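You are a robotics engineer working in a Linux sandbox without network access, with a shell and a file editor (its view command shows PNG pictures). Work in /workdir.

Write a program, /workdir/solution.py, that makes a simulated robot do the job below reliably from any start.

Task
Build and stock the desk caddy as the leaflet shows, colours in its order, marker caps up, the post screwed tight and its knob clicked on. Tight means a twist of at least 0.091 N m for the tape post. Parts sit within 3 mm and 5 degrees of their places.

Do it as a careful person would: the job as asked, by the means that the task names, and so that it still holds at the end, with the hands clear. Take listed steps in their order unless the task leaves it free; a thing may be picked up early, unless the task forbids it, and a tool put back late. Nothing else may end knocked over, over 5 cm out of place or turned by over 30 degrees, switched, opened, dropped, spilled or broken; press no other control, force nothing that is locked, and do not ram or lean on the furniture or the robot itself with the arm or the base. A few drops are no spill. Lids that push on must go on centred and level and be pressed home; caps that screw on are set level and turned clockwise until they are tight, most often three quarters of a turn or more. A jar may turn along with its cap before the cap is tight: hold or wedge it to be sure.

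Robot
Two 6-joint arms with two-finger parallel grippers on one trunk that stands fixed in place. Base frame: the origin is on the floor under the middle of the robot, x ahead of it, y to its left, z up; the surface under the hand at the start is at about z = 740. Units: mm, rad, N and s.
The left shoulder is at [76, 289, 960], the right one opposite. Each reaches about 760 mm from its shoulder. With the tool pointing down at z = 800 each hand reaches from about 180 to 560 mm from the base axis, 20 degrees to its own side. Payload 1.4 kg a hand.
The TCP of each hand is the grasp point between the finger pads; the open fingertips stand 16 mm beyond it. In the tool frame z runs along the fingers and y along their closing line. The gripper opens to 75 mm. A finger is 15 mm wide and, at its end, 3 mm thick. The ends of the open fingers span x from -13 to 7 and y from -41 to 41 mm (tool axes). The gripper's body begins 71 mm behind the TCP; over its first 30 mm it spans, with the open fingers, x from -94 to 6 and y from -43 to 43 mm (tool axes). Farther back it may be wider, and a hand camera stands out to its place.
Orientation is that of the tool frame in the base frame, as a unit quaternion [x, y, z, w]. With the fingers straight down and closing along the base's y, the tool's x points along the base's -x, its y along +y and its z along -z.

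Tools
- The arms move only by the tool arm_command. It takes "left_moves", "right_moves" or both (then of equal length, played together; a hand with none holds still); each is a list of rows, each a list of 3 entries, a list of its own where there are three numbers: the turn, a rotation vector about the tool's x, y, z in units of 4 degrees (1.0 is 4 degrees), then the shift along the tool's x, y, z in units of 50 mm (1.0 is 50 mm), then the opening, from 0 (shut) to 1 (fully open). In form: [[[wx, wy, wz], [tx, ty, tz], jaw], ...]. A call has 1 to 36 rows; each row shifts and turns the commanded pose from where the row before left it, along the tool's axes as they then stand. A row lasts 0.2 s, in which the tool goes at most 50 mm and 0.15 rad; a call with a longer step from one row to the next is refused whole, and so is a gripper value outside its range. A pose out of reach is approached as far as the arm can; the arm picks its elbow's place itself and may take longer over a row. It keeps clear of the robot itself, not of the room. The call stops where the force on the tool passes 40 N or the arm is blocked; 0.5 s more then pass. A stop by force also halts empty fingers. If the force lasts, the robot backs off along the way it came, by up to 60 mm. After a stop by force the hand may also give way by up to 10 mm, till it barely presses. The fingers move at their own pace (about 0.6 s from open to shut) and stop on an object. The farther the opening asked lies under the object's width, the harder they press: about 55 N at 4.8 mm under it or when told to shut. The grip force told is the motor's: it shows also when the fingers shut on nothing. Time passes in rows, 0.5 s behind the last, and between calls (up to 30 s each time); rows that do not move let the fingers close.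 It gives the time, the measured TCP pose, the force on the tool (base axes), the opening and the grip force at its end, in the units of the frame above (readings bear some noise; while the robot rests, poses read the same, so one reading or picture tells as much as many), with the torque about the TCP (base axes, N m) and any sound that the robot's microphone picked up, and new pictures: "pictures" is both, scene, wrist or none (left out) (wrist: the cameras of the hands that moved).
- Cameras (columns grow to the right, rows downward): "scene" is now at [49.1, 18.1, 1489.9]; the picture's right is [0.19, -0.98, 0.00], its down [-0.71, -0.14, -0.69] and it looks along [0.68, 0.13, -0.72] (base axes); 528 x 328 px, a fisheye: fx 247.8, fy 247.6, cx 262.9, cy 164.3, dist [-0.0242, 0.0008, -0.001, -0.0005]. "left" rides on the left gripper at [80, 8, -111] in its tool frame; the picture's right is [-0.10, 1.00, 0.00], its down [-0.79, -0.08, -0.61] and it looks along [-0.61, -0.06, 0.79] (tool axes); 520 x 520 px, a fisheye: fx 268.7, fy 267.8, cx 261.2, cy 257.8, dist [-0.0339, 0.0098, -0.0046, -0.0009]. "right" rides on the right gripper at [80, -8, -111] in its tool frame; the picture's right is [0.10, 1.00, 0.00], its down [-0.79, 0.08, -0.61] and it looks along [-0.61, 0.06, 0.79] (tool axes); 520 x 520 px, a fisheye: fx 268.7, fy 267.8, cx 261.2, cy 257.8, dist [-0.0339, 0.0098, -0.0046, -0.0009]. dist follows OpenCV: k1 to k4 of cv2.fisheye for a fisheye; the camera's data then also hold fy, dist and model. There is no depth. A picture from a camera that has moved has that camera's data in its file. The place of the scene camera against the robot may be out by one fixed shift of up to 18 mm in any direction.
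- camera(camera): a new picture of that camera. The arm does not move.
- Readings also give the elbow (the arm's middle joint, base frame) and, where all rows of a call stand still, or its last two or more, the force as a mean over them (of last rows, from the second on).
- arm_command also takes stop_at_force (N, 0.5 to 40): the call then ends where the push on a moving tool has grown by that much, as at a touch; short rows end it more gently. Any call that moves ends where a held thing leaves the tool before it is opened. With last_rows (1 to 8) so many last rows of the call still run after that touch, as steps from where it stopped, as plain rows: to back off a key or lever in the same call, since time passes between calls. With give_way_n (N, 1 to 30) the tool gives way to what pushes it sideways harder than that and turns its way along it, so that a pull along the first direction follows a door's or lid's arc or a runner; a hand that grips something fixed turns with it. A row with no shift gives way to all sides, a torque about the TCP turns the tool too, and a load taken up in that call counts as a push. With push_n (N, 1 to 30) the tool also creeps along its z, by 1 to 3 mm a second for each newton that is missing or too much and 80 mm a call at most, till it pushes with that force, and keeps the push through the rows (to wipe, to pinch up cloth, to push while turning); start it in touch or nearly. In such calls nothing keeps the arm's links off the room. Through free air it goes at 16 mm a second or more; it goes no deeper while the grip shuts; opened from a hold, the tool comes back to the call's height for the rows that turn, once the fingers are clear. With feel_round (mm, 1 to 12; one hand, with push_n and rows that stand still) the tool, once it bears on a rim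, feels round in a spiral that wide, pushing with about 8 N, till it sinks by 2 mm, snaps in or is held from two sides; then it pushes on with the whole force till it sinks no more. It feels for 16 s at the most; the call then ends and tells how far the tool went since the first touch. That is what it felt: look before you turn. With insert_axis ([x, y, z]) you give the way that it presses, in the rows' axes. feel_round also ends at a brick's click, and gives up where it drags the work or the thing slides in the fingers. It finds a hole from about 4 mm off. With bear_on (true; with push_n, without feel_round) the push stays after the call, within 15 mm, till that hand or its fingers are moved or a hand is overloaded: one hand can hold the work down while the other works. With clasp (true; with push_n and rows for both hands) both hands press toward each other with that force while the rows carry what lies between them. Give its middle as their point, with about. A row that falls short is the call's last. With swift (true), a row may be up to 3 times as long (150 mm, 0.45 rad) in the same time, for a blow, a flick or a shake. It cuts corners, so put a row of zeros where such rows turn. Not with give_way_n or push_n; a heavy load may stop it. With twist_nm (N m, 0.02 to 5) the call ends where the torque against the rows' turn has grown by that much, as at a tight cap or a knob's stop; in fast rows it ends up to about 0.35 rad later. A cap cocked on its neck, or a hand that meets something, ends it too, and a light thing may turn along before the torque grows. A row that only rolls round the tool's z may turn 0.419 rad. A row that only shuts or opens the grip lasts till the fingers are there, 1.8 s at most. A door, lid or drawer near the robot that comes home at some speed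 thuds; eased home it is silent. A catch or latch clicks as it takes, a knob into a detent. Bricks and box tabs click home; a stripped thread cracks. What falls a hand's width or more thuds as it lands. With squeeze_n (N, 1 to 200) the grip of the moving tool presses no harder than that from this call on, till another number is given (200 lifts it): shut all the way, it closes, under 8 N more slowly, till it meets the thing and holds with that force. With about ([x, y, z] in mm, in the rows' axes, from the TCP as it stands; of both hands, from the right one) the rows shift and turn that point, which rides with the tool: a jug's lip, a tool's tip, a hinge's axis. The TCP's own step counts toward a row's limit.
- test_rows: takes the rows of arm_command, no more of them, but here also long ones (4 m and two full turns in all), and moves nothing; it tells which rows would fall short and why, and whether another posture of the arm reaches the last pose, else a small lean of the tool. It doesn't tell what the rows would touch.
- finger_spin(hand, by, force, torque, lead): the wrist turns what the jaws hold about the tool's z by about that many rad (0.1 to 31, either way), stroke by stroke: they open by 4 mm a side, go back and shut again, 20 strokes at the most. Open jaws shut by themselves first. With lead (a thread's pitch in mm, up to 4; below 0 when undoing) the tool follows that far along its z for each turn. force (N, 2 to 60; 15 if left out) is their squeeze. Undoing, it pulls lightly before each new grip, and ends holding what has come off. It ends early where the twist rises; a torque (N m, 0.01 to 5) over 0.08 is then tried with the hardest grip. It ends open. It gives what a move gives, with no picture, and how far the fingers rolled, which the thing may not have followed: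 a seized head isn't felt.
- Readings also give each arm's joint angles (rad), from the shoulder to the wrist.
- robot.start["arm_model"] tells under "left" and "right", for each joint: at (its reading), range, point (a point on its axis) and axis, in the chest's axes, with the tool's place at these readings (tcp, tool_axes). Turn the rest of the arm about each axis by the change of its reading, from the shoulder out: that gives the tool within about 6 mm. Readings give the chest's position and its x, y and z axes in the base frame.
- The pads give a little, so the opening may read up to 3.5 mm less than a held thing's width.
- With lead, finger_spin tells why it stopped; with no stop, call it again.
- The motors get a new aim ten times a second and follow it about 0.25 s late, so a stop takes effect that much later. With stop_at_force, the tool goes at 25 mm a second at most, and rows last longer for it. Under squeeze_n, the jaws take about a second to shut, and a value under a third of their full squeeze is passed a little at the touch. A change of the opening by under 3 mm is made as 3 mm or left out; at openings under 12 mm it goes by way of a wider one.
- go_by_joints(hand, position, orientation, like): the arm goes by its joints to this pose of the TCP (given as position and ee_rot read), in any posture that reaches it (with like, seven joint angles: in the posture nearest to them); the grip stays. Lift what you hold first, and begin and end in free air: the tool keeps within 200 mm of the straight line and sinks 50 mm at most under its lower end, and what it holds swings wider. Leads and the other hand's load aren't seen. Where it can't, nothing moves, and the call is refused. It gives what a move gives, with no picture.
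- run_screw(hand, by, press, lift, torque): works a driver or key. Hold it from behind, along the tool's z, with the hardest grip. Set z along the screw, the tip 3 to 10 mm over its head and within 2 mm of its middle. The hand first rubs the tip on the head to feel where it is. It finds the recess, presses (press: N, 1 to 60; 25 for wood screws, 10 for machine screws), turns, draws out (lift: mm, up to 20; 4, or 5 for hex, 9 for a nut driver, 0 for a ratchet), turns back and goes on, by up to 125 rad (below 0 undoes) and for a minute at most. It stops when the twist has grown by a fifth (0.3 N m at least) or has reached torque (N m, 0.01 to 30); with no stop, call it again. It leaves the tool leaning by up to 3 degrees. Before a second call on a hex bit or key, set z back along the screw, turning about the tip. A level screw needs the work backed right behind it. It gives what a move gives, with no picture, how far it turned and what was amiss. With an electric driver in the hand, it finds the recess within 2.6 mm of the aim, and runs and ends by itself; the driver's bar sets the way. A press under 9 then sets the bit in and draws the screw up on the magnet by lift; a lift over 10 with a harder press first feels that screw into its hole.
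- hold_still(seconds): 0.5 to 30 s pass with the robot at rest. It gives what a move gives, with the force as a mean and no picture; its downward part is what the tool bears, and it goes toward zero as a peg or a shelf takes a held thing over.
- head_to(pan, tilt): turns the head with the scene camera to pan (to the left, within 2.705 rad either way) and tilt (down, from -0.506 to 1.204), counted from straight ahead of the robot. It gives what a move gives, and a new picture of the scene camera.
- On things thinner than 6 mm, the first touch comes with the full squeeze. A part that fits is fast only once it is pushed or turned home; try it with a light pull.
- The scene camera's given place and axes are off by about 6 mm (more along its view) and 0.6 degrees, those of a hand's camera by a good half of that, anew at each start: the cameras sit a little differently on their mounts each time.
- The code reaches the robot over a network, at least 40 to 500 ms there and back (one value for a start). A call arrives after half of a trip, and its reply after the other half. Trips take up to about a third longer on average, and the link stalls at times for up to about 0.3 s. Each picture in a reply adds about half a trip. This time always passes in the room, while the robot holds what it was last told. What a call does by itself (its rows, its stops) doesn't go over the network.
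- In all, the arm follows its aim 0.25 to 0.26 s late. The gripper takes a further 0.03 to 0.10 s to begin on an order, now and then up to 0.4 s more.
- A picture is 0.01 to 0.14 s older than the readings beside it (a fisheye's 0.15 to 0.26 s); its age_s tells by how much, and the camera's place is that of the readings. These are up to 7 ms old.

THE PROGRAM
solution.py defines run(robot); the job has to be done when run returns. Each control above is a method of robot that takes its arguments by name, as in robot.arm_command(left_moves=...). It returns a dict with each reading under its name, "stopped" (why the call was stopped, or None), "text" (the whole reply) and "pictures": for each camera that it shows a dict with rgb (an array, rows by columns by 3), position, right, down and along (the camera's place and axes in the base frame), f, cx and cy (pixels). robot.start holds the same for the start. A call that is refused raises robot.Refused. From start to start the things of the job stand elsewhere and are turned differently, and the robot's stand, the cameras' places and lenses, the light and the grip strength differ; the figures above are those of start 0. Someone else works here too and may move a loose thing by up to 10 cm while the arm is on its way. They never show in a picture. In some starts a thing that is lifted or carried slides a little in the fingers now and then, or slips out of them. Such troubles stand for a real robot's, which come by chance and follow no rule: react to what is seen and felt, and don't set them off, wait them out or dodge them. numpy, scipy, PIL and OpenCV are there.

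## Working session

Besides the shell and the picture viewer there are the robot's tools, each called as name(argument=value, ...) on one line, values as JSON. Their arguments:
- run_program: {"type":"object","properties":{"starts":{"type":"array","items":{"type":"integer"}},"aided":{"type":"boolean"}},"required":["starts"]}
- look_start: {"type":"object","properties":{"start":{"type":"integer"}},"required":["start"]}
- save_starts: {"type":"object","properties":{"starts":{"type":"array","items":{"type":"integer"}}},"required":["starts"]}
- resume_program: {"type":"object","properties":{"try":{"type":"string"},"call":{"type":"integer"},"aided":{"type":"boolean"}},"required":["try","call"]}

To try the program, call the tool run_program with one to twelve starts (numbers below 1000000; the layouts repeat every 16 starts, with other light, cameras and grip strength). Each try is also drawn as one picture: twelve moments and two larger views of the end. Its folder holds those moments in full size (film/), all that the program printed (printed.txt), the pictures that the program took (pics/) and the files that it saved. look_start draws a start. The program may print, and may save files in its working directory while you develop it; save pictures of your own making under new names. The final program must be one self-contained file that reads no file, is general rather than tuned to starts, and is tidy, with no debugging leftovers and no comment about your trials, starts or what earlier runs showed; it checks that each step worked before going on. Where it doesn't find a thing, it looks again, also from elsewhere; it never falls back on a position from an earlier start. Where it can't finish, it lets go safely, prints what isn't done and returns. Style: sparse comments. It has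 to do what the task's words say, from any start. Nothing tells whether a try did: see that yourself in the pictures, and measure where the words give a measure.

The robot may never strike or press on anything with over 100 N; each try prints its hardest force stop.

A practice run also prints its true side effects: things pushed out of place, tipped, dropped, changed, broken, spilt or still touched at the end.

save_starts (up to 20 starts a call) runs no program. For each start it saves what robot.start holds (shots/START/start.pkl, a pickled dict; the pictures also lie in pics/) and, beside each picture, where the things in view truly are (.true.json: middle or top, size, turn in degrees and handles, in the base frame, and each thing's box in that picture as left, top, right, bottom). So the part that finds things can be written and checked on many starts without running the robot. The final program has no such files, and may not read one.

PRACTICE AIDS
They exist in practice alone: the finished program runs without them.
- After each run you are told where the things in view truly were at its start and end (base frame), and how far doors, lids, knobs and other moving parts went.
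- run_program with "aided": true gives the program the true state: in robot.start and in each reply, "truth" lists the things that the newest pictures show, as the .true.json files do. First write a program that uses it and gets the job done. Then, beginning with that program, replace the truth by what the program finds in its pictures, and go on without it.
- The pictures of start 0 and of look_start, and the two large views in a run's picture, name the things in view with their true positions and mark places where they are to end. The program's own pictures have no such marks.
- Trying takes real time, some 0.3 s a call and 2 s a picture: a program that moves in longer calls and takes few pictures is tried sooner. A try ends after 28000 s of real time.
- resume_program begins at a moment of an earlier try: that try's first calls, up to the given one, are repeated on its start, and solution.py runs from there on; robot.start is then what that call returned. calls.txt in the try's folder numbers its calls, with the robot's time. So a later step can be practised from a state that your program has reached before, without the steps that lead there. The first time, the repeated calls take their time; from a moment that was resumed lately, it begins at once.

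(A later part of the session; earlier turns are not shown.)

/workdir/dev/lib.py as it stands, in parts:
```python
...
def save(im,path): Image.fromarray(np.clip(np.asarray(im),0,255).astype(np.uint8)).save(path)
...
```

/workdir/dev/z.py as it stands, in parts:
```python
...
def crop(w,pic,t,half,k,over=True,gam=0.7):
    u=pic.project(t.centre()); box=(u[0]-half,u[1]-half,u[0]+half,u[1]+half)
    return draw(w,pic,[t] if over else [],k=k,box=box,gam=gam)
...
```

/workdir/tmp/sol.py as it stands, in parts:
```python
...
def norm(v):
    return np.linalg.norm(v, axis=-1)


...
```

run_program(starts=[200,201,202,203,204,205,206,207,208,209,210,211])

```text
start 200: the program ran to its end; ended at 1648 s after 793 calls; force stops 0; side effects: none; picture: runs/044_start200/film.png
truly, at the start (base frame, mm): caddy base middle [421.0, -34.0, 753.0], turned -95.0 degrees; long caddy wall middle [214.0, 20.0, 772.0], turned -88.0 degrees; long caddy wall middle [256.0, 22.0, 772.0], turned -88.0 degrees; caddy cross wall middle [455.0, 337.0, 777.0], turned 0.0 degrees; caddy cross wall middle [455.0, 299.0, 777.0], turned 0.0 degrees; caddy cross wall middle [455.0, 261.0, 777.0], turned 0.0 degrees; caddy cross wall middle [455.0, 223.0, 777.0], turned 0.0 degrees; marker plate middle [334.0, 339.0, 748.0], turned -119.0 degrees; red felt marker middle [450.0, -307.0, 805.0], turned -61.0 degrees; blue felt marker middle [406.0, -226.0, 805.0], turned -61.0 degrees; green felt marker middle [428.0, -266.0, 805.0], turned -61.0 degrees; yellow memo block middle [462.0, 153.0, 779.0], turned 74.0 degrees; pink memo block middle [326.0, 234.0, 779.0], turned 129.0 degrees; purple tape roll middle [300.0, -345.0, 747.0], turned -26.0 degrees; orange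 tape roll middle [234.0, -218.0, 747.0], turned 55.0 degrees; black tape roll middle [420.0, -396.0, 747.0], turned -134.0 degrees
truly, at the end (base frame, mm): caddy base middle [420.0, -36.0, 753.0], turned -96.0 degrees; long caddy wall middle [399.0, 4.0, 775.0], turned -96.0 degrees; long caddy wall middle [449.0, -1.0, 775.0], turned -96.0 degrees; caddy cross wall middle [415.0, -79.0, 787.0], turned -6.0 degrees; caddy cross wall middle [426.0, 25.0, 787.0], turned -6.0 degrees; caddy cross wall middle [429.0, 54.0, 787.0], turned -6.0 degrees; caddy cross wall middle [432.0, 82.0, 787.0], turned -6.0 degrees; marker plate middle [421.0, -27.0, 806.0], turned 84.0 degrees; red felt marker middle [425.0, 5.0, 815.0], turned 39.0 degrees; blue felt marker middle [420.0, -27.0, 815.0], turned 100.0 degrees; green felt marker middle [417.0, -59.0, 816.0], turned 9.0 degrees; yellow memo block middle [429.0, 69.0, 793.0], turned -96.0 degrees; pink memo block middle [427.0, 41.0, 793.0], turned 84.0 degrees; purple tape roll middle [409.0, -142.0, 761.0], turned -32.0 degrees; orange tape roll middle [409.0, -141.0, 776.0], turned -56.0 degrees; black tape roll middle [409.0, -142.0, 791.0], turned -140.0 degrees
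The caddy is built and stocked.

start 201: the program ran to its end; ended at 2350 s after 1083 calls; force stops 0; side effects: none; picture: runs/044_start201/film.png
truly, at the start (base frame, mm): caddy base middle [493.0, 114.0, 753.0], turned -85.0 degrees; long caddy wall middle [310.0, 95.0, 772.0], turned -108.0 degrees; long caddy wall middle [350.0, 82.0, 772.0], turned -108.0 degrees; caddy cross wall middle [554.0, 414.0, 777.0], turned 15.0 degrees; caddy cross wall middle [564.0, 378.0, 777.0], turned 15.0 degrees; caddy cross wall middle [573.0, 341.0, 777.0], turned 15.0 degrees; caddy cross wall middle [583.0, 304.0, 777.0], turned 15.0 degrees; marker plate middle [351.0, 409.0, 748.0], turned -107.0 degrees; red felt marker middle [496.0, -246.0, 805.0], turned -101.0 degrees; blue felt marker middle [513.0, -156.0, 805.0], turned -101.0 degrees; green felt marker middle [505.0, -201.0, 805.0], turned -101.0 degrees; yellow memo block middle [280.0, 234.0, 779.0], turned 56.0 degrees; pink memo block middle [406.0, 296.0, 779.0], turned -2.0 degrees; purple tape roll middle [264.0, -151.0, 747.0], turned 111.0 degrees; orange tape roll middle [298.0, -239.0, 747.0], turned -26.0 degrees; black tape roll middle [333.0, -105.0, 747.0], turned 96.0 degrees
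truly, at the end (base frame, mm): caddy base middle [509.0, 122.0, 753.0], turned -81.0 degrees; long caddy wall middle [479.0, 156.0, 775.0], turned -81.0 degrees; caddy cross wall middle [490.0, 240.0, 787.0], turned 9.0 degrees; caddy cross wall middle [494.0, 211.0, 787.0], turned 9.0 degrees; caddy cross wall middle [499.0, 183.0, 787.0], turned 9.0 degrees; caddy cross wall middle [516.0, 79.0, 787.0], turned 9.0 degrees; marker plate middle [507.0, 130.0, 806.0], turned 99.0 degrees; red felt marker middle [502.0, 163.0, 815.0], turned -141.0 degrees; blue felt marker middle [507.0, 131.0, 816.0], turned -140.0 degrees; green felt marker middle [513.0, 99.0, 815.0], turned -141.0 degrees; yellow memo block middle [491.0, 226.0, 793.0], turned 99.0 degrees; pink memo block middle [496.0, 198.0, 793.0], turned -81.0 degrees; purple tape roll middle [526.0, 17.0, 761.0], turned 89.0 degrees; orange tape roll middle [526.0, 18.0, 776.0], turned -78.0 degrees; black tape roll middle [527.0, 17.0, 791.0], turned 60.0 degrees; white tape roll middle [527.0, 18.0, 806.0], turned 179.0 degrees
The caddy is built and stocked.

start 202: the program ran to its end; ended at 1764 s after 868 calls; force stops 0; side effects: none; picture: runs/044_start202/film.png
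truly, at the start (base frame, mm): caddy base middle [437.0, 44.0, 753.0], turned 84.0 degrees; long caddy wall middle [268.0, 89.0, 772.0], turned -97.0 degrees; long caddy wall middle [310.0, 83.0, 772.0], turned -97.0 degrees; caddy cross wall middle [461.0, 385.0, 777.0], turned 4.0 degrees; caddy cross wall middle [464.0, 347.0, 777.0], turned 4.0 degrees; caddy cross wall middle [466.0, 309.0, 777.0], turned 4.0 degrees; caddy cross wall middle [469.0, 271.0, 777.0], turned 4.0 degrees; marker plate middle [254.0, 288.0, 748.0], turned 47.0 degrees; red felt marker middle [426.0, -323.0, 805.0], turned -90.0 degrees; blue felt marker middle [425.0, -231.0, 805.0], turned -90.0 degrees; green felt marker middle [425.0, -277.0, 805.0], turned -90.0 degrees; yellow memo block middle [191.0, 102.0, 779.0], turned 175.0 degrees; pink memo block middle [295.0, 414.0, 779.0], turned -31.0 degrees; purple tape roll middle [341.0, -228.0, 747.0], turned 69.0 degrees; orange tape roll middle [328.0, -92.0, 747.0], turned 122.0 degrees; black tape roll middle [509.0, -352.0, 747.0], turned 114.0 degrees
truly, at the end (base frame, mm): caddy base middle [433.0, 45.0, 753.0], turned 84.0 degrees; long caddy wall middle [404.0, 10.0, 775.0], turned 84.0 degrees; long caddy wall middle [454.0, 5.0, 775.0], turned 84.0 degrees; caddy cross wall middle [421.0, -73.0, 787.0], turned -6.0 degrees; caddy cross wall middle [424.0, -44.0, 787.0], turned -6.0 degrees; caddy cross wall middle [427.0, -15.0, 787.0], turned -6.0 degrees; caddy cross wall middle [438.0, 89.0, 787.0], turned -6.0 degrees; marker plate middle [433.0, 37.0, 806.0], turned -97.0 degrees; red felt marker middle [429.0, 5.0, 815.0], turned -96.0 degrees; blue felt marker middle [432.0, 37.0, 815.0], turned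 -35.0 degrees; green felt marker middle [437.0, 69.0, 816.0], turned -111.0 degrees; yellow memo block middle [423.0, -58.0, 793.0], turned -96.0 degrees; pink memo block middle [425.0, -28.0, 793.0], turned -96.0 degrees; purple tape roll middle [443.0, 150.0, 761.0], turned 31.0 degrees; orange tape roll middle [445.0, 151.0, 776.0], turned -76.0 degrees; black tape roll middle [444.0, 151.0, 791.0], turned 95.0 degrees
The caddy is built and stocked.

start 203: the program ran to its end; ended at 1581 s after 810 calls; force stops 0; side effects: none; picture: runs/044_start203/film.png
truly, at the start (base frame, mm): caddy base middle [534.0, -22.0, 753.0], turned -93.0 degrees; long caddy wall middle [359.0, 13.0, 772.0], turned -100.0 degrees; long caddy wall middle [400.0, 5.0, 772.0], turned -100.0 degrees; caddy cross wall middle [581.0, 320.0, 777.0], turned -9.0 degrees; caddy cross wall middle [575.0, 283.0, 777.0], turned -9.0 degrees; caddy cross wall middle [569.0, 245.0, 777.0], turned -9.0 degrees; caddy cross wall middle [563.0, 207.0, 777.0], turned -9.0 degrees; marker plate middle [413.0, 336.0, 748.0], turned -29.0 degrees; red felt marker middle [544.0, -382.0, 805.0], turned -88.0 degrees; blue felt marker middle [541.0, -290.0, 805.0], turned -88.0 degrees; green felt marker middle [543.0, -336.0, 805.0], turned -88.0 degrees; yellow memo block middle [361.0, 223.0, 779.0], turned 83.0 degrees; pink memo block middle [301.0, 333.0, 779.0], turned 121.0 degrees; purple tape roll middle [462.0, -374.0, 747.0], turned -65.0 degrees; orange tape roll middle [315.0, -313.0, 747.0], turned 59.0 degrees; black tape roll middle [320.0, -436.0, 747.0], turned 131.0 degrees
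truly, at the end (base frame, mm): caddy base middle [532.0, -21.0, 753.0], turned -96.0 degrees; long caddy wall middle [561.0, 14.0, 775.0], turned -96.0 degrees; long caddy wall middle [511.0, 19.0, 775.0], turned -96.0 degrees; caddy cross wall middle [544.0, 97.0, 787.0], turned -6.0 degrees; caddy cross wall middle [541.0, 68.0, 787.0], turned -6.0 degrees; caddy cross wall middle [538.0, 40.0, 787.0], turned -5.0 degrees; caddy cross wall middle [528.0, -65.0, 787.0], turned -6.0 degrees; marker plate middle [534.0, -12.0, 806.0], turned -95.0 degrees; red felt marker middle [537.0, 19.0, 815.0], turned 39.0 degrees; blue felt marker middle [533.0, -12.0, 815.0], turned -21.0 degrees; green felt marker middle [530.0, -44.0, 815.0], turned -21.0 degrees; yellow memo block middle [542.0, 82.0, 793.0], turned 85.0 degrees; pink memo block middle [540.0, 53.0, 793.0], turned 85.0 degrees; purple tape roll middle [521.0, -126.0, 761.0], turned 125.0 degrees; orange tape roll middle [522.0, -127.0, 776.0], turned -25.0 degrees; black tape roll middle [522.0, -127.0, 791.0], turned 51.0 degrees
The caddy is built and stocked.

start 204: the program ran to its end; ended at 1500 s after 804 calls; force stops 0; side effects: none; picture: runs/044_start204/film.png
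truly, at the start (base frame, mm): caddy base middle [467.0, 129.0, 753.0], turned -99.0 degrees; long caddy wall middle [297.0, 164.0, 772.0], turned -90.0 degrees; long caddy wall middle [339.0, 164.0, 772.0], turned -90.0 degrees; caddy cross wall middle [574.0, 472.0, 777.0], turned -27.0 degrees; caddy cross wall middle [556.0, 438.0, 777.0], turned -27.0 degrees; caddy cross wall middle [539.0, 404.0, 777.0], turned -27.0 degrees; caddy cross wall middle [522.0, 370.0, 777.0], turned -27.0 degrees; marker plate middle [315.0, 489.0, 748.0], turned 155.0 degrees; red felt marker middle [512.0, -199.0, 805.0], turned -96.0 degrees; blue felt marker middle [521.0, -107.0, 805.0], turned -96.0 degrees; green felt marker middle [517.0, -153.0, 805.0], turned -96.0 degrees; yellow memo block middle [346.0, 336.0, 779.0], turned 64.0 degrees; pink memo block middle [422.0, 421.0, 779.0], turned 11.0 degrees; purple tape roll middle [330.0, -302.0, 747.0], turned 13.0 degrees; orange tape roll middle [319.0, -94.0, 747.0], turned -61.0 degrees; black tape roll middle [428.0, -181.0, 747.0], turned 136.0 degrees
truly, at the end (base frame, mm): caddy base middle [468.0, 128.0, 753.0], turned -99.0 degrees; long caddy wall middle [449.0, 169.0, 776.0], turned -99.0 degrees; long caddy wall middle [499.0, 162.0, 776.0], turned -99.0 degrees; caddy cross wall middle [461.0, 84.0, 787.0], turned -9.0 degrees; caddy cross wall middle [477.0, 189.0, 787.0], turned -9.0 degrees; caddy cross wall middle [482.0, 217.0, 787.0], turned -9.0 degrees; caddy cross wall middle [486.0, 246.0, 787.0], turned -9.0 degrees; marker plate middle [471.0, 138.0, 806.0], turned -99.0 degrees; red felt marker middle [475.0, 169.0, 816.0], turned -127.0 degrees; blue felt marker middle [470.0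, 137.0, 816.0], turned -144.0 degrees; green felt marker middle [467.0, 106.0, 815.0], turned -144.0 degrees; yellow memo block middle [483.0, 233.0, 793.0], turned 81.0 degrees; pink memo block middle [479.0, 202.0, 793.0], turned -99.0 degrees; purple tape roll middle [452.0, 23.0, 761.0], turned -55.0 degrees; orange tape roll middle [451.0, 24.0, 776.0], turned 110.0 degrees; black tape roll middle [452.0, 24.0, 791.0], turned -39.0 degrees
The caddy is built and stocked.

start 205: the program ran to its end; ended at 1444 s after 794 calls; force stops 0; side effects: none; picture: runs/044_start205/film.png
truly, at the start (base frame, mm): caddy base middle [470.0, -36.0, 753.0], turned -95.0 degrees; long caddy wall middle [311.0, 0.0, 772.0], turned -105.0 degrees; long caddy wall middle [351.0, -11.0, 772.0], turned -105.0 degrees; caddy cross wall middle [506.0, 322.0, 777.0], turned -20.0 degrees; caddy cross wall middle [493.0, 286.0, 777.0], turned -20.0 degrees; caddy cross wall middle [480.0, 250.0, 777.0], turned -20.0 degrees; caddy cross wall middle [467.0, 215.0, 777.0], turned -20.0 degrees; marker plate middle [304.0, 196.0, 748.0], turned 120.0 degrees; red felt marker middle [500.0, -315.0, 805.0], turned -84.0 degrees; blue felt marker middle [491.0, -223.0, 805.0], turned -84.0 degrees; green felt marker middle [496.0, -269.0, 805.0], turned -84.0 degrees; yellow memo block middle [327.0, 391.0, 779.0], turned 177.0 degrees; pink memo block middle [471.0, 137.0, 779.0], turned 93.0 degrees; purple tape roll middle [435.0, -416.0, 747.0], turned 69.0 degrees; orange tape roll middle [346.0, -177.0, 747.0], turned 179.0 degrees; black tape roll middle [275.0, -279.0, 747.0], turned 70.0 degrees
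truly, at the end (base frame, mm): caddy base middle [470.0, -38.0, 753.0], turned -96.0 degrees; long caddy wall middle [449.0, 3.0, 775.0], turned -96.0 degrees; long caddy wall middle [499.0, -3.0, 775.0], turned -96.0 degrees; caddy cross wall middle [482.0, 81.0, 787.0], turned -6.0 degrees; caddy cross wall middle [479.0, 52.0, 787.0], turned -6.0 degrees; caddy cross wall middle [476.0, 23.0, 787.0], turned -6.0 degrees; caddy cross wall middle [465.0, -81.0, 787.0], turned -6.0 degrees; marker plate middle [471.0, -30.0, 806.0], turned 83.0 degrees; red felt marker middle [474.0, 3.0, 816.0], turned -21.0 degrees; blue felt marker middle [471.0, -29.0, 816.0], turned 23.0 degrees; green felt marker middle [466.0, -62.0, 816.0], turned -36.0 degrees; yellow memo block middle [480.0, 67.0, 793.0], turned -95.0 degrees; pink memo block middle [476.0, 38.0, 793.0], turned 84.0 degrees; purple tape roll middle [459.0, -143.0, 761.0], turned 77.0 degrees; orange tape roll middle [459.0, -143.0, 776.0], turned 115.0 degrees; black tape roll middle [459.0, -143.0, 791.0], turned 20.0 degrees
The caddy is built and stocked.

start 206: the program ran to its end; ended at 1377 s after 754 calls; force stops 0; side effects: none; picture: runs/044_start206/film.png
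truly, at the start (base frame, mm): caddy base middle [465.0, 97.0, 753.0], turned -101.0 degrees; long caddy wall middle [298.0, 74.0, 772.0], turned -85.0 degrees; long caddy wall middle [340.0, 77.0, 772.0], turned -85.0 degrees; caddy cross wall middle [520.0, 412.0, 777.0], turned -38.0 degrees; caddy cross wall middle [496.0, 382.0, 777.0], turned -38.0 degrees; caddy cross wall middle [473.0, 352.0, 777.0], turned -38.0 degrees; caddy cross wall middle [449.0, 322.0, 777.0], turned -38.0 degrees; marker plate middle [329.0, 405.0, 748.0], turned -171.0 degrees; red felt marker middle [496.0, -200.0, 805.0], turned -101.0 degrees; blue felt marker middle [513.0, -110.0, 805.0], turned -101.0 degrees; green felt marker middle [504.0, -155.0, 805.0], turned -101.0 degrees; yellow memo block middle [339.0, 230.0, 779.0], turned 161.0 degrees; pink memo block middle [255.0, 282.0, 779.0], turned 170.0 degrees; purple tape roll middle [345.0, -190.0, 747.0], turned 10.0 degrees; orange tape roll middle [413.0, -198.0, 747.0], turned -175.0 degrees; black tape roll middle [397.0, -118.0, 747.0], turned 152.0 degrees
truly, at the end (base frame, mm): caddy base middle [471.0, 97.0, 753.0], turned -104.0 degrees; long caddy wall middle [456.0, 139.0, 775.0], turned -104.0 degrees; long caddy wall middle [504.0, 127.0, 775.0], turned -104.0 degrees; caddy cross wall middle [492.0, 184.0, 787.0], turned -14.0 degrees; caddy cross wall middle [499.0, 212.0, 787.0], turned -14.0 degrees; caddy cross wall middle [486.0, 156.0, 787.0], turned -14.0 degrees; caddy cross wall middle [461.0, 53.0, 787.0], turned -14.0 degrees; marker plate middle [474.0, 104.0, 806.0], turned 77.0 degrees; red felt marker middle [482.0, 135.0, 816.0], turned -132.0 degrees; blue felt marker middle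 [473.0, 104.0, 815.0], turned -133.0 degrees; green felt marker middle [467.0, 73.0, 815.0], turned -164.0 degrees; yellow memo block middle [494.0, 198.0, 793.0], turned 77.0 degrees; pink memo block middle [488.0, 170.0, 793.0], turned -104.0 degrees; purple tape roll middle [446.0, -7.0, 761.0], turned -45.0 degrees; orange tape roll middle [447.0, -7.0, 776.0], turned 51.0 degrees; black tape roll middle [447.0, -7.0, 791.0], turned 36.0 degrees
The caddy is built and stocked.

start 207: the program ran to its end; ended at 1383 s after 775 calls; force stops 0; side effects: none; picture: runs/044_start207/film.png
truly, at the start (base frame, mm): caddy base middle [424.0, 68.0, 753.0], turned -87.0 degrees; long caddy wall middle [244.0, 157.0, 772.0], turned -91.0 degrees; long caddy wall middle [286.0, 157.0, 772.0], turned -91.0 degrees; caddy cross wall middle [439.0, 368.0, 777.0], turned -9.0 degrees; caddy cross wall middle [433.0, 331.0, 777.0], turned -9.0 degrees; caddy cross wall middle [427.0, 293.0, 777.0], turned -9.0 degrees; caddy cross wall middle [421.0, 255.0, 777.0], turned -9.0 degrees; marker plate middle [307.0, 376.0, 748.0], turned 88.0 degrees; red felt marker middle [439.0, -235.0, 805.0], turned -86.0 degrees; blue felt marker middle [433.0, -143.0, 805.0], turned -86.0 degrees; green felt marker middle [436.0, -189.0, 805.0], turned -86.0 degrees; yellow memo block middle [217.0, 304.0, 779.0], turned 131.0 degrees; pink memo block middle [534.0, 297.0, 779.0], turned -103.0 degrees; purple tape roll middle [233.0, -322.0, 747.0], turned -95.0 degrees; orange tape roll middle [214.0, -194.0, 747.0], turned -89.0 degrees; black tape roll middle [361.0, -171.0, 747.0], turned 171.0 degrees
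truly, at the end (base frame, mm): caddy base middle [422.0, 65.0, 753.0], turned -88.0 degrees; long caddy wall middle [395.0, 102.0, 775.0], turned -87.0 degrees; long caddy wall middle [445.0, 103.0, 775.0], turned -87.0 degrees; caddy cross wall middle [417.0, 184.0, 787.0], turned 3.0 degrees; caddy cross wall middle [418.0, 155.0, 787.0], turned 3.0 degrees; caddy cross wall middle [419.0, 126.0, 787.0], turned 2.0 degrees; caddy cross wall middle [424.0, 21.0, 787.0], turned 3.0 degrees; marker plate middle [422.0, 75.0, 806.0], turned -88.0 degrees; red felt marker middle [421.0, 106.0, 815.0], turned -133.0 degrees; blue felt marker middle [422.0, 74.0, 816.0], turned -163.0 degrees; green felt marker middle [423.0, 42.0, 815.0], turned -88.0 degrees; yellow memo block middle [416.0, 169.0, 793.0], turned 93.0 degrees; pink memo block middle [417.0, 139.0, 793.0], turned 92.0 degrees; purple tape roll middle [427.0, -41.0, 761.0], turned 163.0 degrees; orange tape roll middle [427.0, -41.0, 776.0], turned -132.0 degrees; black tape roll middle [427.0, -41.0, 791.0], turned 173.0 degrees
The caddy is built and stocked.

start 208: the program ran to its end; ended at 1618 s after 775 calls; force stops 0; side effects: none; picture: runs/044_start208/film.png
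truly, at the start (base frame, mm): caddy base middle [405.0, -30.0, 753.0], turned -88.0 degrees; long caddy wall middle [249.0, -31.0, 772.0], turned -103.0 degrees; long caddy wall middle [290.0, -40.0, 772.0], turned -103.0 degrees; caddy cross wall middle [461.0, 276.0, 777.0], turned -4.0 degrees; caddy cross wall middle [459.0, 238.0, 777.0], turned -4.0 degrees; caddy cross wall middle [456.0, 200.0, 777.0], turned -4.0 degrees; caddy cross wall middle [454.0, 162.0, 777.0], turned -4.0 degrees; marker plate middle [402.0, 345.0, 748.0], turned 175.0 degrees; red felt marker middle [480.0, -366.0, 805.0], turned -90.0 degrees; blue felt marker middle [480.0, -274.0, 805.0], turned -90.0 degrees; green felt marker middle [480.0, -320.0, 805.0], turned -90.0 degrees; yellow memo block middle [327.0, -243.0, 779.0], turned 116.0 degrees; pink memo block middle [298.0, 149.0, 779.0], turned -121.0 degrees; purple tape roll middle [396.0, -462.0, 747.0], turned 147.0 degrees; orange tape roll middle [396.0, -242.0, 747.0], turned -128.0 degrees; black tape roll middle [314.0, -467.0, 747.0], turned 156.0 degrees
truly, at the end (base frame, mm): caddy base middle [402.0, -33.0, 753.0], turned -89.0 degrees; long caddy wall middle [377.0, 4.0, 775.0], turned -89.0 degrees; long caddy wall middle [427.0, 5.0, 775.0], turned -89.0 degrees; caddy cross wall middle [404.0, -77.0, 787.0], turned 1.0 degrees; caddy cross wall middle [402.0, 28.0, 787.0], turned 1.0 degrees; caddy cross wall middle [401.0, 57.0, 787.0], turned 1.0 degrees; caddy cross wall middle [401.0, 86.0, 787.0], turned 1.0 degrees; marker plate middle [402.0, -25.0, 806.0], turned 91.0 degrees; red felt marker middle [402.0, 7.0, 815.0], turned -28.0 degrees; blue felt marker middle [402.0, -24.0, 816.0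], turned 31.0 degrees; green felt marker middle [403.0, -58.0, 816.0], turned -29.0 degrees; yellow memo block middle [401.0, 70.0, 793.0], turned -89.0 degrees; pink memo block middle [401.0, 42.0, 793.0], turned 91.0 degrees; purple tape roll middle [404.0, -139.0, 761.0], turned 102.0 degrees; orange tape roll middle [404.0, -139.0, 776.0], turned 127.0 degrees; black tape roll middle [405.0, -139.0, 791.0], turned 83.0 degrees
The caddy is built and stocked.

start 209: the program ran to its end; ended at 2153 s after 994 calls; force stops 0; side effects: none; picture: runs/044_start209/film.png
truly, at the start (base frame, mm): caddy base middle [481.0, 1.0, 753.0], turned -80.0 degrees; long caddy wall middle [297.0, -19.0, 772.0], turned -94.0 degrees; long caddy wall middle [339.0, -22.0, 772.0], turned -94.0 degrees; caddy cross wall middle [566.0, 338.0, 777.0], turned -3.0 degrees; caddy cross wall middle [564.0, 300.0, 777.0], turned -3.0 degrees; caddy cross wall middle [562.0, 262.0, 777.0], turned -3.0 degrees; caddy cross wall middle [560.0, 224.0, 777.0], turned -3.0 degrees; marker plate middle [412.0, 301.0, 748.0], turned -134.0 degrees; red felt marker middle [580.0, -332.0, 805.0], turned -83.0 degrees; blue felt marker middle [569.0, -241.0, 805.0], turned -83.0 degrees; green felt marker middle [574.0, -287.0, 805.0], turned -83.0 degrees; yellow memo block middle [359.0, 166.0, 779.0], turned 26.0 degrees; pink memo block middle [533.0, 424.0, 779.0], turned -16.0 degrees; purple tape roll middle [317.0, -311.0, 747.0], turned 131.0 degrees; orange tape roll middle [372.0, -419.0, 747.0], turned 98.0 degrees; black tape roll middle [411.0, -351.0, 747.0], turned -91.0 degrees
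truly, at the end (base frame, mm): caddy base middle [476.0, 0.0, 753.0], turned -81.0 degrees; long caddy wall middle [446.0, 34.0, 775.0], turned -81.0 degrees; long caddy wall middle [496.0, 42.0, 776.0], turned -81.0 degrees; caddy cross wall middle [484.0, -43.0, 787.0], turned 9.0 degrees; caddy cross wall middle [467.0, 61.0, 787.0], turned 9.0 degrees; caddy cross wall middle [463.0, 90.0, 787.0], turned 9.0 degrees; caddy cross wall middle [458.0, 119.0, 787.0], turned 9.0 degrees; marker plate middle [477.0, 9.0, 806.0], turned 99.0 degrees; red felt marker middle [471.0, 41.0, 816.0], turned -6.0 degrees; blue felt marker middle [476.0, 9.0, 816.0], turned -6.0 degrees; green felt marker middle [482.0, -23.0, 815.0], turned -6.0 degrees; yellow memo block middle [459.0, 106.0, 793.0], turned -81.0 degrees; pink memo block middle [464.0, 76.0, 793.0], turned -81.0 degrees; purple tape roll middle [492.0, -105.0, 761.0], turned 47.0 degrees; orange tape roll middle [493.0, -104.0, 776.0], turned 29.0 degrees; black tape roll middle [493.0, -104.0, 791.0], turned -168.0 degrees
The caddy is built and stocked.

start 210: the program ran to its end; ended at 1537 s after 804 calls; force stops 0; side effects: none; picture: runs/044_start210/film.png
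truly, at the start (base frame, mm): caddy base middle [425.0, -135.0, 753.0], turned -87.0 degrees; long caddy wall middle [258.0, -142.0, 772.0], turned -106.0 degrees; long caddy wall middle [299.0, -154.0, 772.0], turned -106.0 degrees; caddy cross wall middle [443.0, 231.0, 777.0], turned -2.0 degrees; caddy cross wall middle [441.0, 193.0, 777.0], turned -2.0 degrees; caddy cross wall middle [439.0, 155.0, 777.0], turned -2.0 degrees; caddy cross wall middle [438.0, 117.0, 777.0], turned -2.0 degrees; marker plate middle [264.0, 151.0, 748.0], turned 106.0 degrees; red felt marker middle [438.0, -428.0, 805.0], turned -93.0 degrees; blue felt marker middle [443.0, -336.0, 805.0], turned -93.0 degrees; green felt marker middle [440.0, -382.0, 805.0], turned -93.0 degrees; yellow memo block middle [268.0, 318.0, 779.0], turned 156.0 degrees; pink memo block middle [536.0, 304.0, 779.0], turned 8.0 degrees; purple tape roll middle [210.0, -386.0, 747.0], turned -43.0 degrees; orange tape roll middle [281.0, -314.0, 747.0], turned 179.0 degrees; black tape roll middle [300.0, -515.0, 747.0], turned -139.0 degrees
truly, at the end (base frame, mm): caddy base middle [420.0, -137.0, 753.0], turned -89.0 degrees; long caddy wall middle [395.0, -100.0, 775.0], turned -89.0 degrees; long caddy wall middle [445.0, -99.0, 775.0], turned -89.0 degrees; caddy cross wall middle [421.0, -181.0, 787.0], turned -179.0 degrees; caddy cross wall middle [419.0, -76.0, 787.0], turned 1.0 degrees; caddy cross wall middle [419.0, -47.0, 787.0], turned 1.0 degrees; caddy cross wall middle [418.0, -18.0, 787.0], turned 1.0 degrees; marker plate middle [420.0, -129.0, 806.0], turned 90.0 degrees; red felt marker middle [421.0, -97.0, 815.0], turned 30.0 degrees; blue felt marker middle [420.0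, -129.0, 816.0], turned 166.0 degrees; green felt marker middle [420.0, -160.0, 815.0], turned 91.0 degrees; yellow memo block middle [418.0, -31.0, 793.0], turned 91.0 degrees; pink memo block middle [418.0, -62.0, 793.0], turned -89.0 degrees; purple tape roll middle [422.0, -244.0, 761.0], turned -87.0 degrees; orange tape roll middle [423.0, -244.0, 776.0], turned 158.0 degrees; black tape roll middle [422.0, -243.0, 791.0], turned -133.0 degrees
The caddy is built and stocked.

start 211: the program ran to its end; ended at 1408 s after 769 calls; force stops 0; side effects: none; picture: runs/044_start211/film.png
truly, at the start (base frame, mm): caddy base middle [529.0, 76.0, 753.0], turned -104.0 degrees; long caddy wall middle [336.0, 41.0, 772.0], turned -72.0 degrees; long caddy wall middle [376.0, 54.0, 772.0], turned -72.0 degrees; caddy cross wall middle [494.0, 394.0, 777.0], turned 7.0 degrees; caddy cross wall middle [498.0, 357.0, 777.0], turned 7.0 degrees; caddy cross wall middle [503.0, 319.0, 777.0], turned 7.0 degrees; caddy cross wall middle [507.0, 281.0, 777.0], turned 7.0 degrees; marker plate middle [375.0, 381.0, 748.0], turned -77.0 degrees; red felt marker middle [558.0, -209.0, 805.0], turned -93.0 degrees; blue felt marker middle [563.0, -117.0, 805.0], turned -93.0 degrees; green felt marker middle [561.0, -163.0, 805.0], turned -93.0 degrees; yellow memo block middle [542.0, 464.0, 779.0], turned 6.0 degrees; pink memo block middle [390.0, 278.0, 779.0], turned -154.0 degrees; purple tape roll middle [476.0, -136.0, 747.0], turned 105.0 degrees; orange tape roll middle [379.0, -117.0, 747.0], turned 34.0 degrees; black tape roll middle [544.0, -336.0, 747.0], turned -42.0 degrees
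truly, at the end (base frame, mm): caddy base middle [533.0, 79.0, 753.0], turned -103.0 degrees; long caddy wall middle [517.0, 121.0, 775.0], turned -103.0 degrees; long caddy wall middle [567.0, 110.0, 776.0], turned -103.0 degrees; caddy cross wall middle [524.0, 35.0, 787.0], turned -13.0 degrees; caddy cross wall middle [547.0, 138.0, 787.0], turned -13.0 degrees; caddy cross wall middle [553.0, 167.0, 787.0], turned -13.0 degrees; caddy cross wall middle [560.0, 195.0, 787.0], turned -13.0 degrees; marker plate middle [537.0, 87.0, 806.0], turned -103.0 degrees; red felt marker middle [544.0, 119.0, 816.0], turned -102.0 degrees; blue felt marker middle [537.0, 87.0, 816.0], turned -118.0 degrees; green felt marker middle [530.0, 56.0, 815.0], turned -133.0 degrees; yellow memo block middle [554.0, 180.0, 793.0], turned -103.0 degrees; pink memo block middle [548.0, 152.0, 793.0], turned -102.0 degrees; purple tape roll middle [510.0, -25.0, 761.0], turned 60.0 degrees; orange tape roll middle [510.0, -24.0, 776.0], turned 61.0 degrees; black tape roll middle [511.0, -25.0, 791.0], turned -12.0 degrees
The caddy is built and stocked.
```

```bash
cd /workdir; cat > dev/truth.py <<'EOT'
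import numpy as np,sys
# base, 4 cross walls, plate, memos, markers, rolls, long walls
D={200:[(420,-36),(415,-79),(426,25),(429,54),(432,82),(421,-27),(429,69),(427,41),(425,5),(420,-27),(417,-59),(409,-142),(409,-141),(409,-142),(399,4),(449,-1)],
201:[(509,122),(516,79),(499,183),(494,211),(490,240),(507,130),(491,226),(496,198),(502,163),(507,131),(513,99),(526,17),(526,18),(527,17),(479,156)],
202:[(433,45),(438,89),(427,-15),(424,-44),(421,-73),(433,37),(423,-58),(425,-28),(429,5),(432,37),(437,69),(443,150),(445,151),(444,151),(404,10),(454,5)],
203:[(532,-21),(528,-65),(538,40),(541,68),(544,97),(534,-12),(542,82),(540,53),(537,19),(533,-12),(530,-44),(521,-126),(522,-127),(522,-127),(561,14),(511,19)],
204:[(468,128),(461,84),(477,189),(482,217),(486,246),(471,138),(483,233),(479,202),(475,169),(470,137),(467,106),(452,23),(451,24),(452,24),(449,169),(499,162)],
205:[(470,-38),(465,-81),(476,23),(479,52),(482,81),(471,-30),(480,67),(476,38),(474,3),(471,-29),(466,-62),(459,-143),(459,-143),(459,-143),(449,3),(499,-3)],
206:[(471,97),(461,53),(486,156),(492,184),(499,212),(474,104),(494,198),(488,170),(482,135),(473,104),(467,73),(446,-7),(447,-7),(447,-7),(456,139),(504,127)],
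207:[(422,65),(424,21),(419,126),(418,155),(417,184),(422,75),(416,169),(417,139),(421,106),(422,74),(423,42),(427,-41),(427,-41),(427,-41),(395,102),(445,103)],
208:[(402,-33),(404,-77),(402,28),(401,57),(401,86),(402,-25),(401,70),(401,42),(402,7),(402,-24),(403,-58),(404,-139),(404,-139),(405,-139),(377,4),(427,5)],
209:[(476,0),(484,-43),(467,61),(463,90),(458,119),(477,9),(459,106),(464,76),(471,41),(476,9),(482,-23),(492,-105),(493,-104),(493,-104),(446,34),(496,42)],
210:[(420,-137),(421,-181),(419,-76),(419,-47),(418,-18),(420,-129),(418,-31),(418,-62),(421,-97),(420,-129),(420,-160),(422,-244),(423,-244),(422,-243),(395,-100),(445,-99)],
211:[(533,79),(524,35),(547,138),(553,167),(560,195),(537,87),(554,180),(548,152),(544,119),(537,87),(530,56),(510,-25),(510,-24),(511,-25),(517,121),(567,110)]}
N=np.array([0,44.4,-60.9,-89.9,-119,-8.25,-104.45,-75.4,-40.25,-8.25,23.75,106.5,106.5,106.5,-37.3,-37.3])
for k,P in D.items():
    P=np.array(P,float); n=N[:5]-N[:5].mean(); e=n@(P[:5]-P[:5].mean(0)); e/=np.linalg.norm(e); o=P[:5].mean(0)-N[:5].mean()*e
    L=(P-o)@np.array([e,[-e[1],e[0]]]).T-np.c_[N,0*N][:len(P)]; L[14:,1]=abs(L[14:,1])-25; d=np.hypot(*L.T)
    print(k,'walls %.1f plate %.1f memos %.1f markers %.1f rolls %.1f'%(max(d[1:5].max(),d[14:].max()),d[5],d[6:8].max(),d[8:11].max(),d[11:14].max()))
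EOT
python dev/truth.py; for s in 201 209; do grep -v " arm_command$\| go_by_joints$\| camera$" runs/044_start$s/calls.txt | head -8; done; ls runs/044_start200/pics | tail -8
python - <<'EOT'
from PIL import Image, ImageDraw
import glob
S=Image.new('RGB',(4*400,3*400))
for i,s in enumerate(range(200,212)):
    f=sorted(glob.glob(f'/workdir/runs/044_start{s}/pics/*_left.png')+glob.glob(f'/workdir/runs/044_start{s}/pics/*_right.png'),key=lambda p:int(p.split('/')[-1].split('_')[0]))[-1]
    im=Image.open(f).convert('RGB').crop((90,140,430,480)).resize((400,400),Image.LANCZOS); ImageDraw.Draw(im).text((4,4),str(s),fill='yellow'); S.paste(im,(i%4*400,i//4*400))
S.save('/workdir/tmp/end12.png')
EOT
```

```text
200 walls 0.8 plate 0.6 memos 1.7 markers 1.3 rolls 0.7
201 walls 1.1 plate 0.8 memos 1.3 markers 0.9 rolls 1.1
202 walls 0.9 plate 0.6 memos 1.8 markers 1.3 rolls 1.7
203 walls 0.5 plate 1.3 memos 1.1 markers 0.9 rolls 1.2
204 walls 1.0 plate 2.4 memos 1.8 markers 3.0 rolls 1.2
205 walls 0.8 plate 0.9 memos 1.6 markers 1.6 rolls 0.5
206 walls 0.6 plate 1.0 memos 1.7 markers 1.5 rolls 0.6
207 walls 0.8 plate 1.6 memos 2.2 markers 1.0 rolls 0.4
208 walls 0.6 plate 0.7 memos 1.6 markers 1.4 rolls 0.7
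209 walls 0.6 plate 1.7 memos 2.4 markers 1.8 rolls 1.3
210 walls 0.5 plate 0.4 memos 1.5 markers 1.6 rolls 1.2
211 walls 1.0 plate 1.7 memos 2.6 markers 1.9 rolls 1.1
5 10.3 s head_to
5 9.4 s head_to
824_right.json
824_right.png
827_right.json
827_right.png
832_left.json
832_left.png
835_left.json
835_left.png
```

View /workdir/tmp/end12.png

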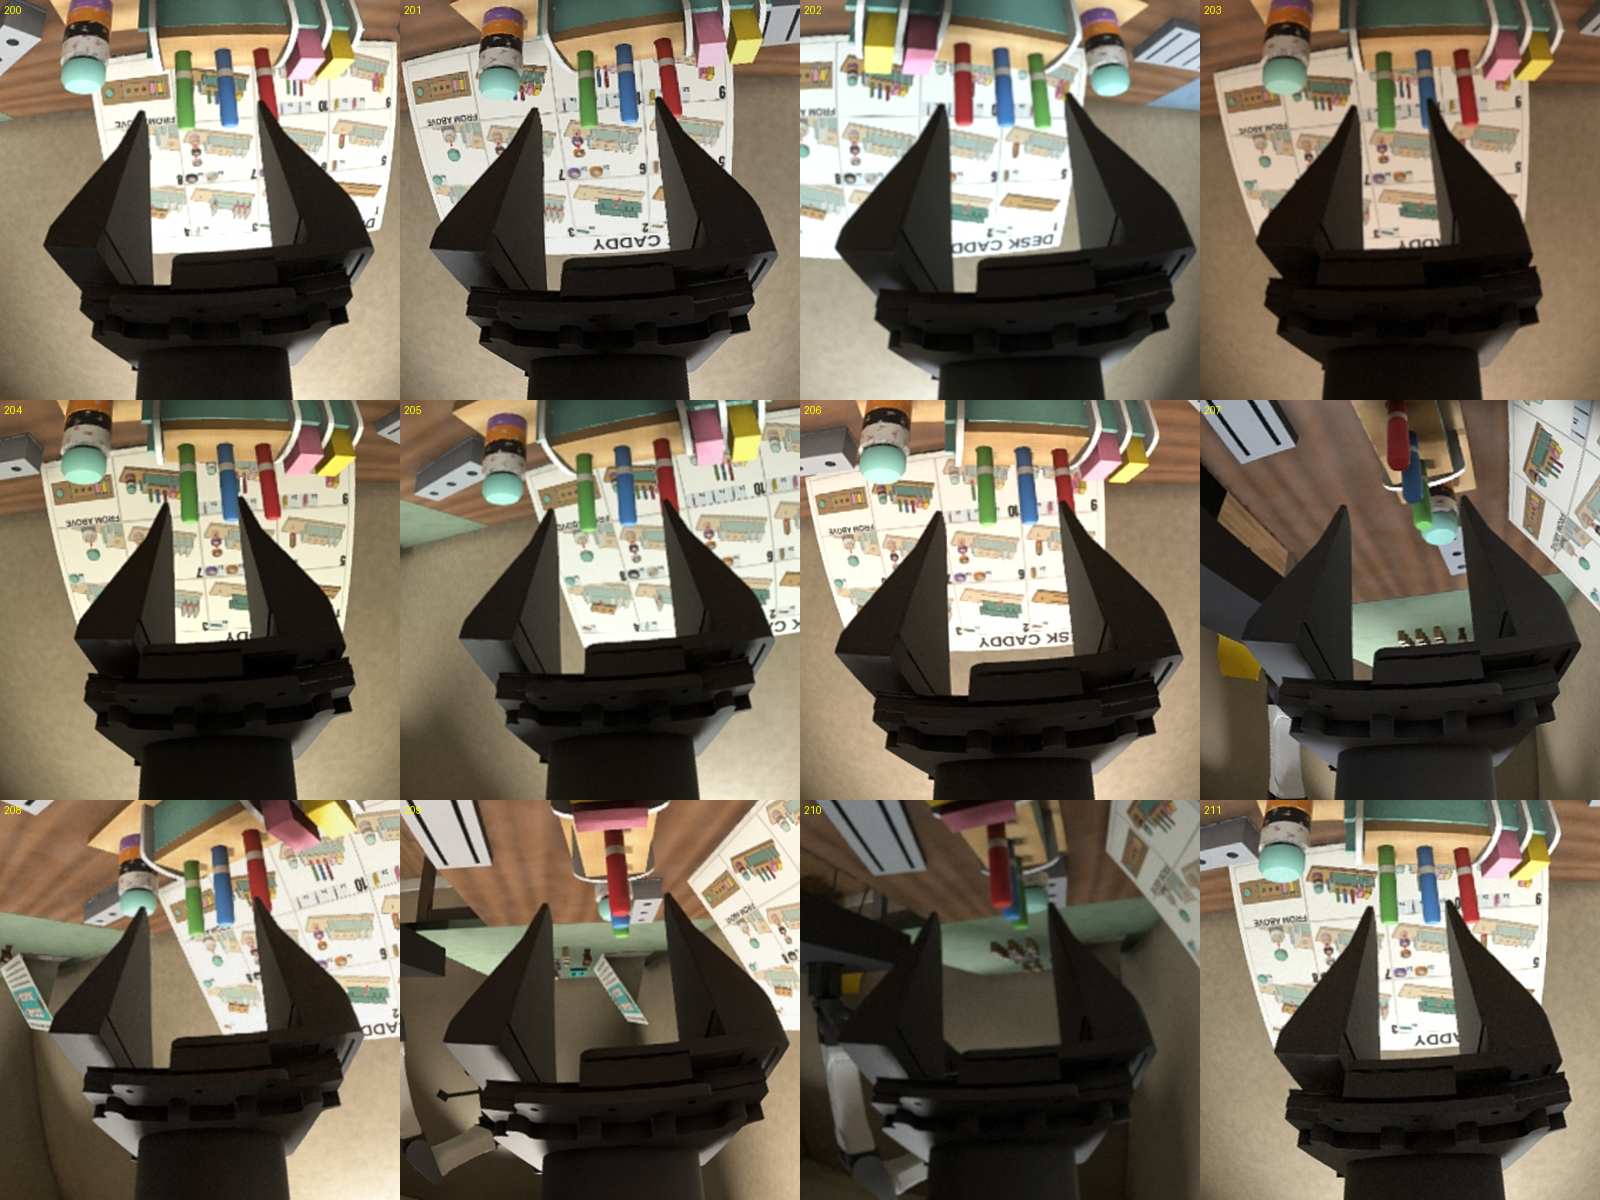

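```bash
cd /workdir; python - <<'EOT'
from PIL import Image, ImageDraw
import glob
S=Image.new('RGB',(3*330,2*330))
for i,s in enumerate((207,209,210)):
    F=sorted(glob.glob(f'/workdir/runs/044_start{s}/pics/*_left.png')+glob.glob(f'/workdir/runs/044_start{s}/pics/*_right.png'),key=lambda p:int(p.split('/')[-1].split('_')[0]))
    for j,f in enumerate(F[-3:-1]):
        im=Image.open(f).convert('RGB').crop((120,40,400,320)).rotate(180).resize((330,330),Image.LANCZOS); ImageDraw.Draw(im).text((4,4),str(s),fill='yellow'); S.paste(im,(i*330,j*330))
S.save('/workdir/tmp/a.png')
EOT
for s in 200 201 202 203 204 205 206 207 208 209 210 211; do echo "$s: $(grep -n ' camera$' runs/044_start$s/calls.txt | cut -d: -f1 | tr '\n' ' ')"; done; cat runs/044_start201/calls.txt | head -3; cat dev/pv.py | head -20
```

```text
200: 34 59 88 114 140 165 190 216 498 524 549 574 601 607 622 649 676 702 729 754 
201: 34 60 85 111 136 162 187 213 503 515 781 808 833 862 887 893 905 940 967 992 1019 1044 
202: 34 143 169 196 223 248 276 302 589 615 640 666 691 717 746 774 801 828 
203: 43 69 96 124 149 174 180 196 222 270 540 564 588 614 637 667 694 719 746 771 
204: 32 58 84 110 135 160 185 216 230 494 521 547 575 601 628 658 685 710 738 763 
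205: 34 60 85 112 138 163 189 219 502 526 551 575 621 651 678 703 730 755 
206: 34 60 85 111 136 161 186 211 482 510 535 559 583 608 636 662 690 715 
207: 34 61 87 112 137 163 188 213 497 524 550 574 597 627 656 683 710 735 
208: 34 59 84 109 134 159 184 214 502 526 551 576 602 630 655 682 709 736 
209: 34 164 244 271 298 325 350 375 400 698 724 749 774 797 803 815 843 871 896 926 953 
210: 34 62 88 115 140 166 215 241 528 554 579 603 628 657 684 710 739 765 
211: 34 61 89 114 148 173 198 224 491 515 543 568 591 623 651 676 703 729 
1 0.8 s go_by_joints
2 4.3 s arm_command
3 5.1 s go_by_joints
from lib import *
run,start,n=sys.argv[1],sys.argv[2],int(sys.argv[3]); ims=[]
for c in sys.argv[4:]:
    f=glob.glob(f'/workdir/runs/{int(run):03d}_start{start}/pics/{int(c):03d}_*.png')[0]; im=np.array(Image.open(f).convert('RGB'))
    im=(255*(im/255.)**0.7).astype(np.uint8)
    if im.shape[0]==520: im=np.ascontiguousarray(np.rot90(im,2))[90:500,55:465]
    else: im=im[:,60:470]
    im=np.ascontiguousarray(im); cv2.putText(im,c,(5,20),0,0.7,(255,0,0),2); ims.append(im)
save(tile(ims,n),'../tmp/a.png')
```

View /workdir/tmp/a.png

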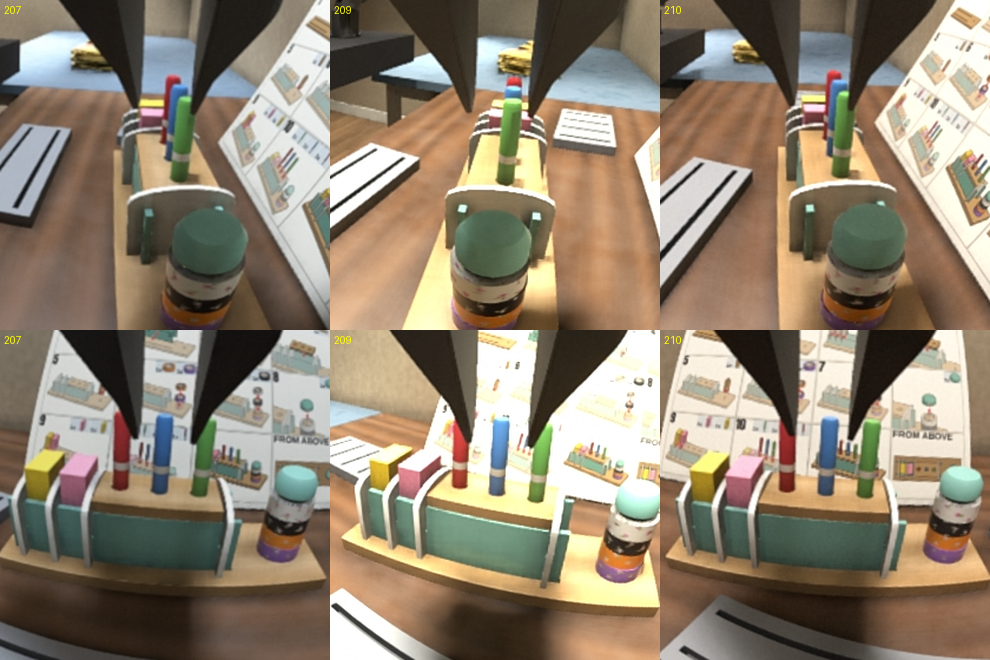

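```bash
cd /workdir; ls runs/044_start201/pics | grep png | sed 's/.png//' | awk -F_ '$1>=213 && $1<=560{printf "%s%s ",$1,substr($2,1,1)}'; echo; sed -n '486,520p' runs/044_start201/calls.txt | awk '{printf "%s:%s:%s ",$1,$2,substr($4,1,3)}'; ls runs/044_start201/pics | grep png | wc -l
```

```text
214l 215s 218l 220l 224l 228l 230l 237l 242l 243s 248r 250r 256r 259r 261r 267r 274l 276l 283l 286l 288l 316r 321l 323l 338l 345r 351l 353l 365r 370l 372l 378l 381l 383l 388l 391l 393l 400l 408r 413l 415l 420l 428r 433l 435l 441l 448r 450r 454r 457r 459r 483l 488r 490r 513l 518r 520r 544l 552s 555r 558r 
486:1239.7:arm 487:1244.0:arm 488:1248.3:arm 489:1249.3:arm 490:1253.0:arm 491:1253.9:go_ 492:1257.4:arm 493:1258.3:go_ 494:1263.6:arm 495:1264.5:arm 496:1265.7:go_ 497:1270.4:arm 498:1271.3:go_ 499:1275.7:arm 500:1278.5:arm 501:1279.8:arm 502:1282.5:arm 503:1282.6:cam 504:1283.8:go_ 505:1290.8:arm 506:1291.6:arm 507:1292.6:go_ 508:1299.5:arm 509:1300.4:arm 510:1301.5:go_ 511:1307.5:arm 512:1308.4:arm 513:1309.4:go_ 514:1311.5:arm 515:1311.7:cam 516:1325.1:go_ 517:1329.4:arm 518:1330.3:arm 519:1332.3:arm 520:1333.2:arm 227
```

```bash
cd /workdir; ls runs/044_start201/pics | grep png | sed 's/.png//' | sort -n | awk -F_ '$1>=552 && $1<=860{printf "%s%s ",$1,substr($2,1,1)}'; echo; cat > dev/pw.py <<'EOT'
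import sys,glob
from PIL import Image, ImageDraw
run,start,n,size=sys.argv[1],sys.argv[2],int(sys.argv[3]),int(sys.argv[4]); C=sys.argv[5:]
S=Image.new('RGB',(n*size,-(-len(C)//n)*size))
for i,c in enumerate(C):
    f=glob.glob(f'/workdir/runs/{int(run):03d}_start{start}/pics/{int(c):03d}_*.png')[0]; im=Image.open(f).convert('RGB').point(lambda v:255*(v/255)**0.75)
    im=im.rotate(180).crop((90,150,430,490)) if im.height==520 else im.crop((140,30,390,280))
    im=im.resize((size,size),Image.LANCZOS); ImageDraw.Draw(im).text((4,4),c,fill='red'); S.paste(im,(i%n*size,i//n*size))
S.save('/workdir/tmp/a.png')
EOT
python dev/pw.py 44 201 5 260 259 261 267 316 345 459 488 490 552 555 558
```

```text
552s 555r 558r 561r 564s 567r 569r 573r 577r 579r 583r 587r 593l 609l 625l 641l 657l 673l 689l 719l 748l 778l 807l 823l 833l 835s 840r 842r 846r 849r 851r 
```

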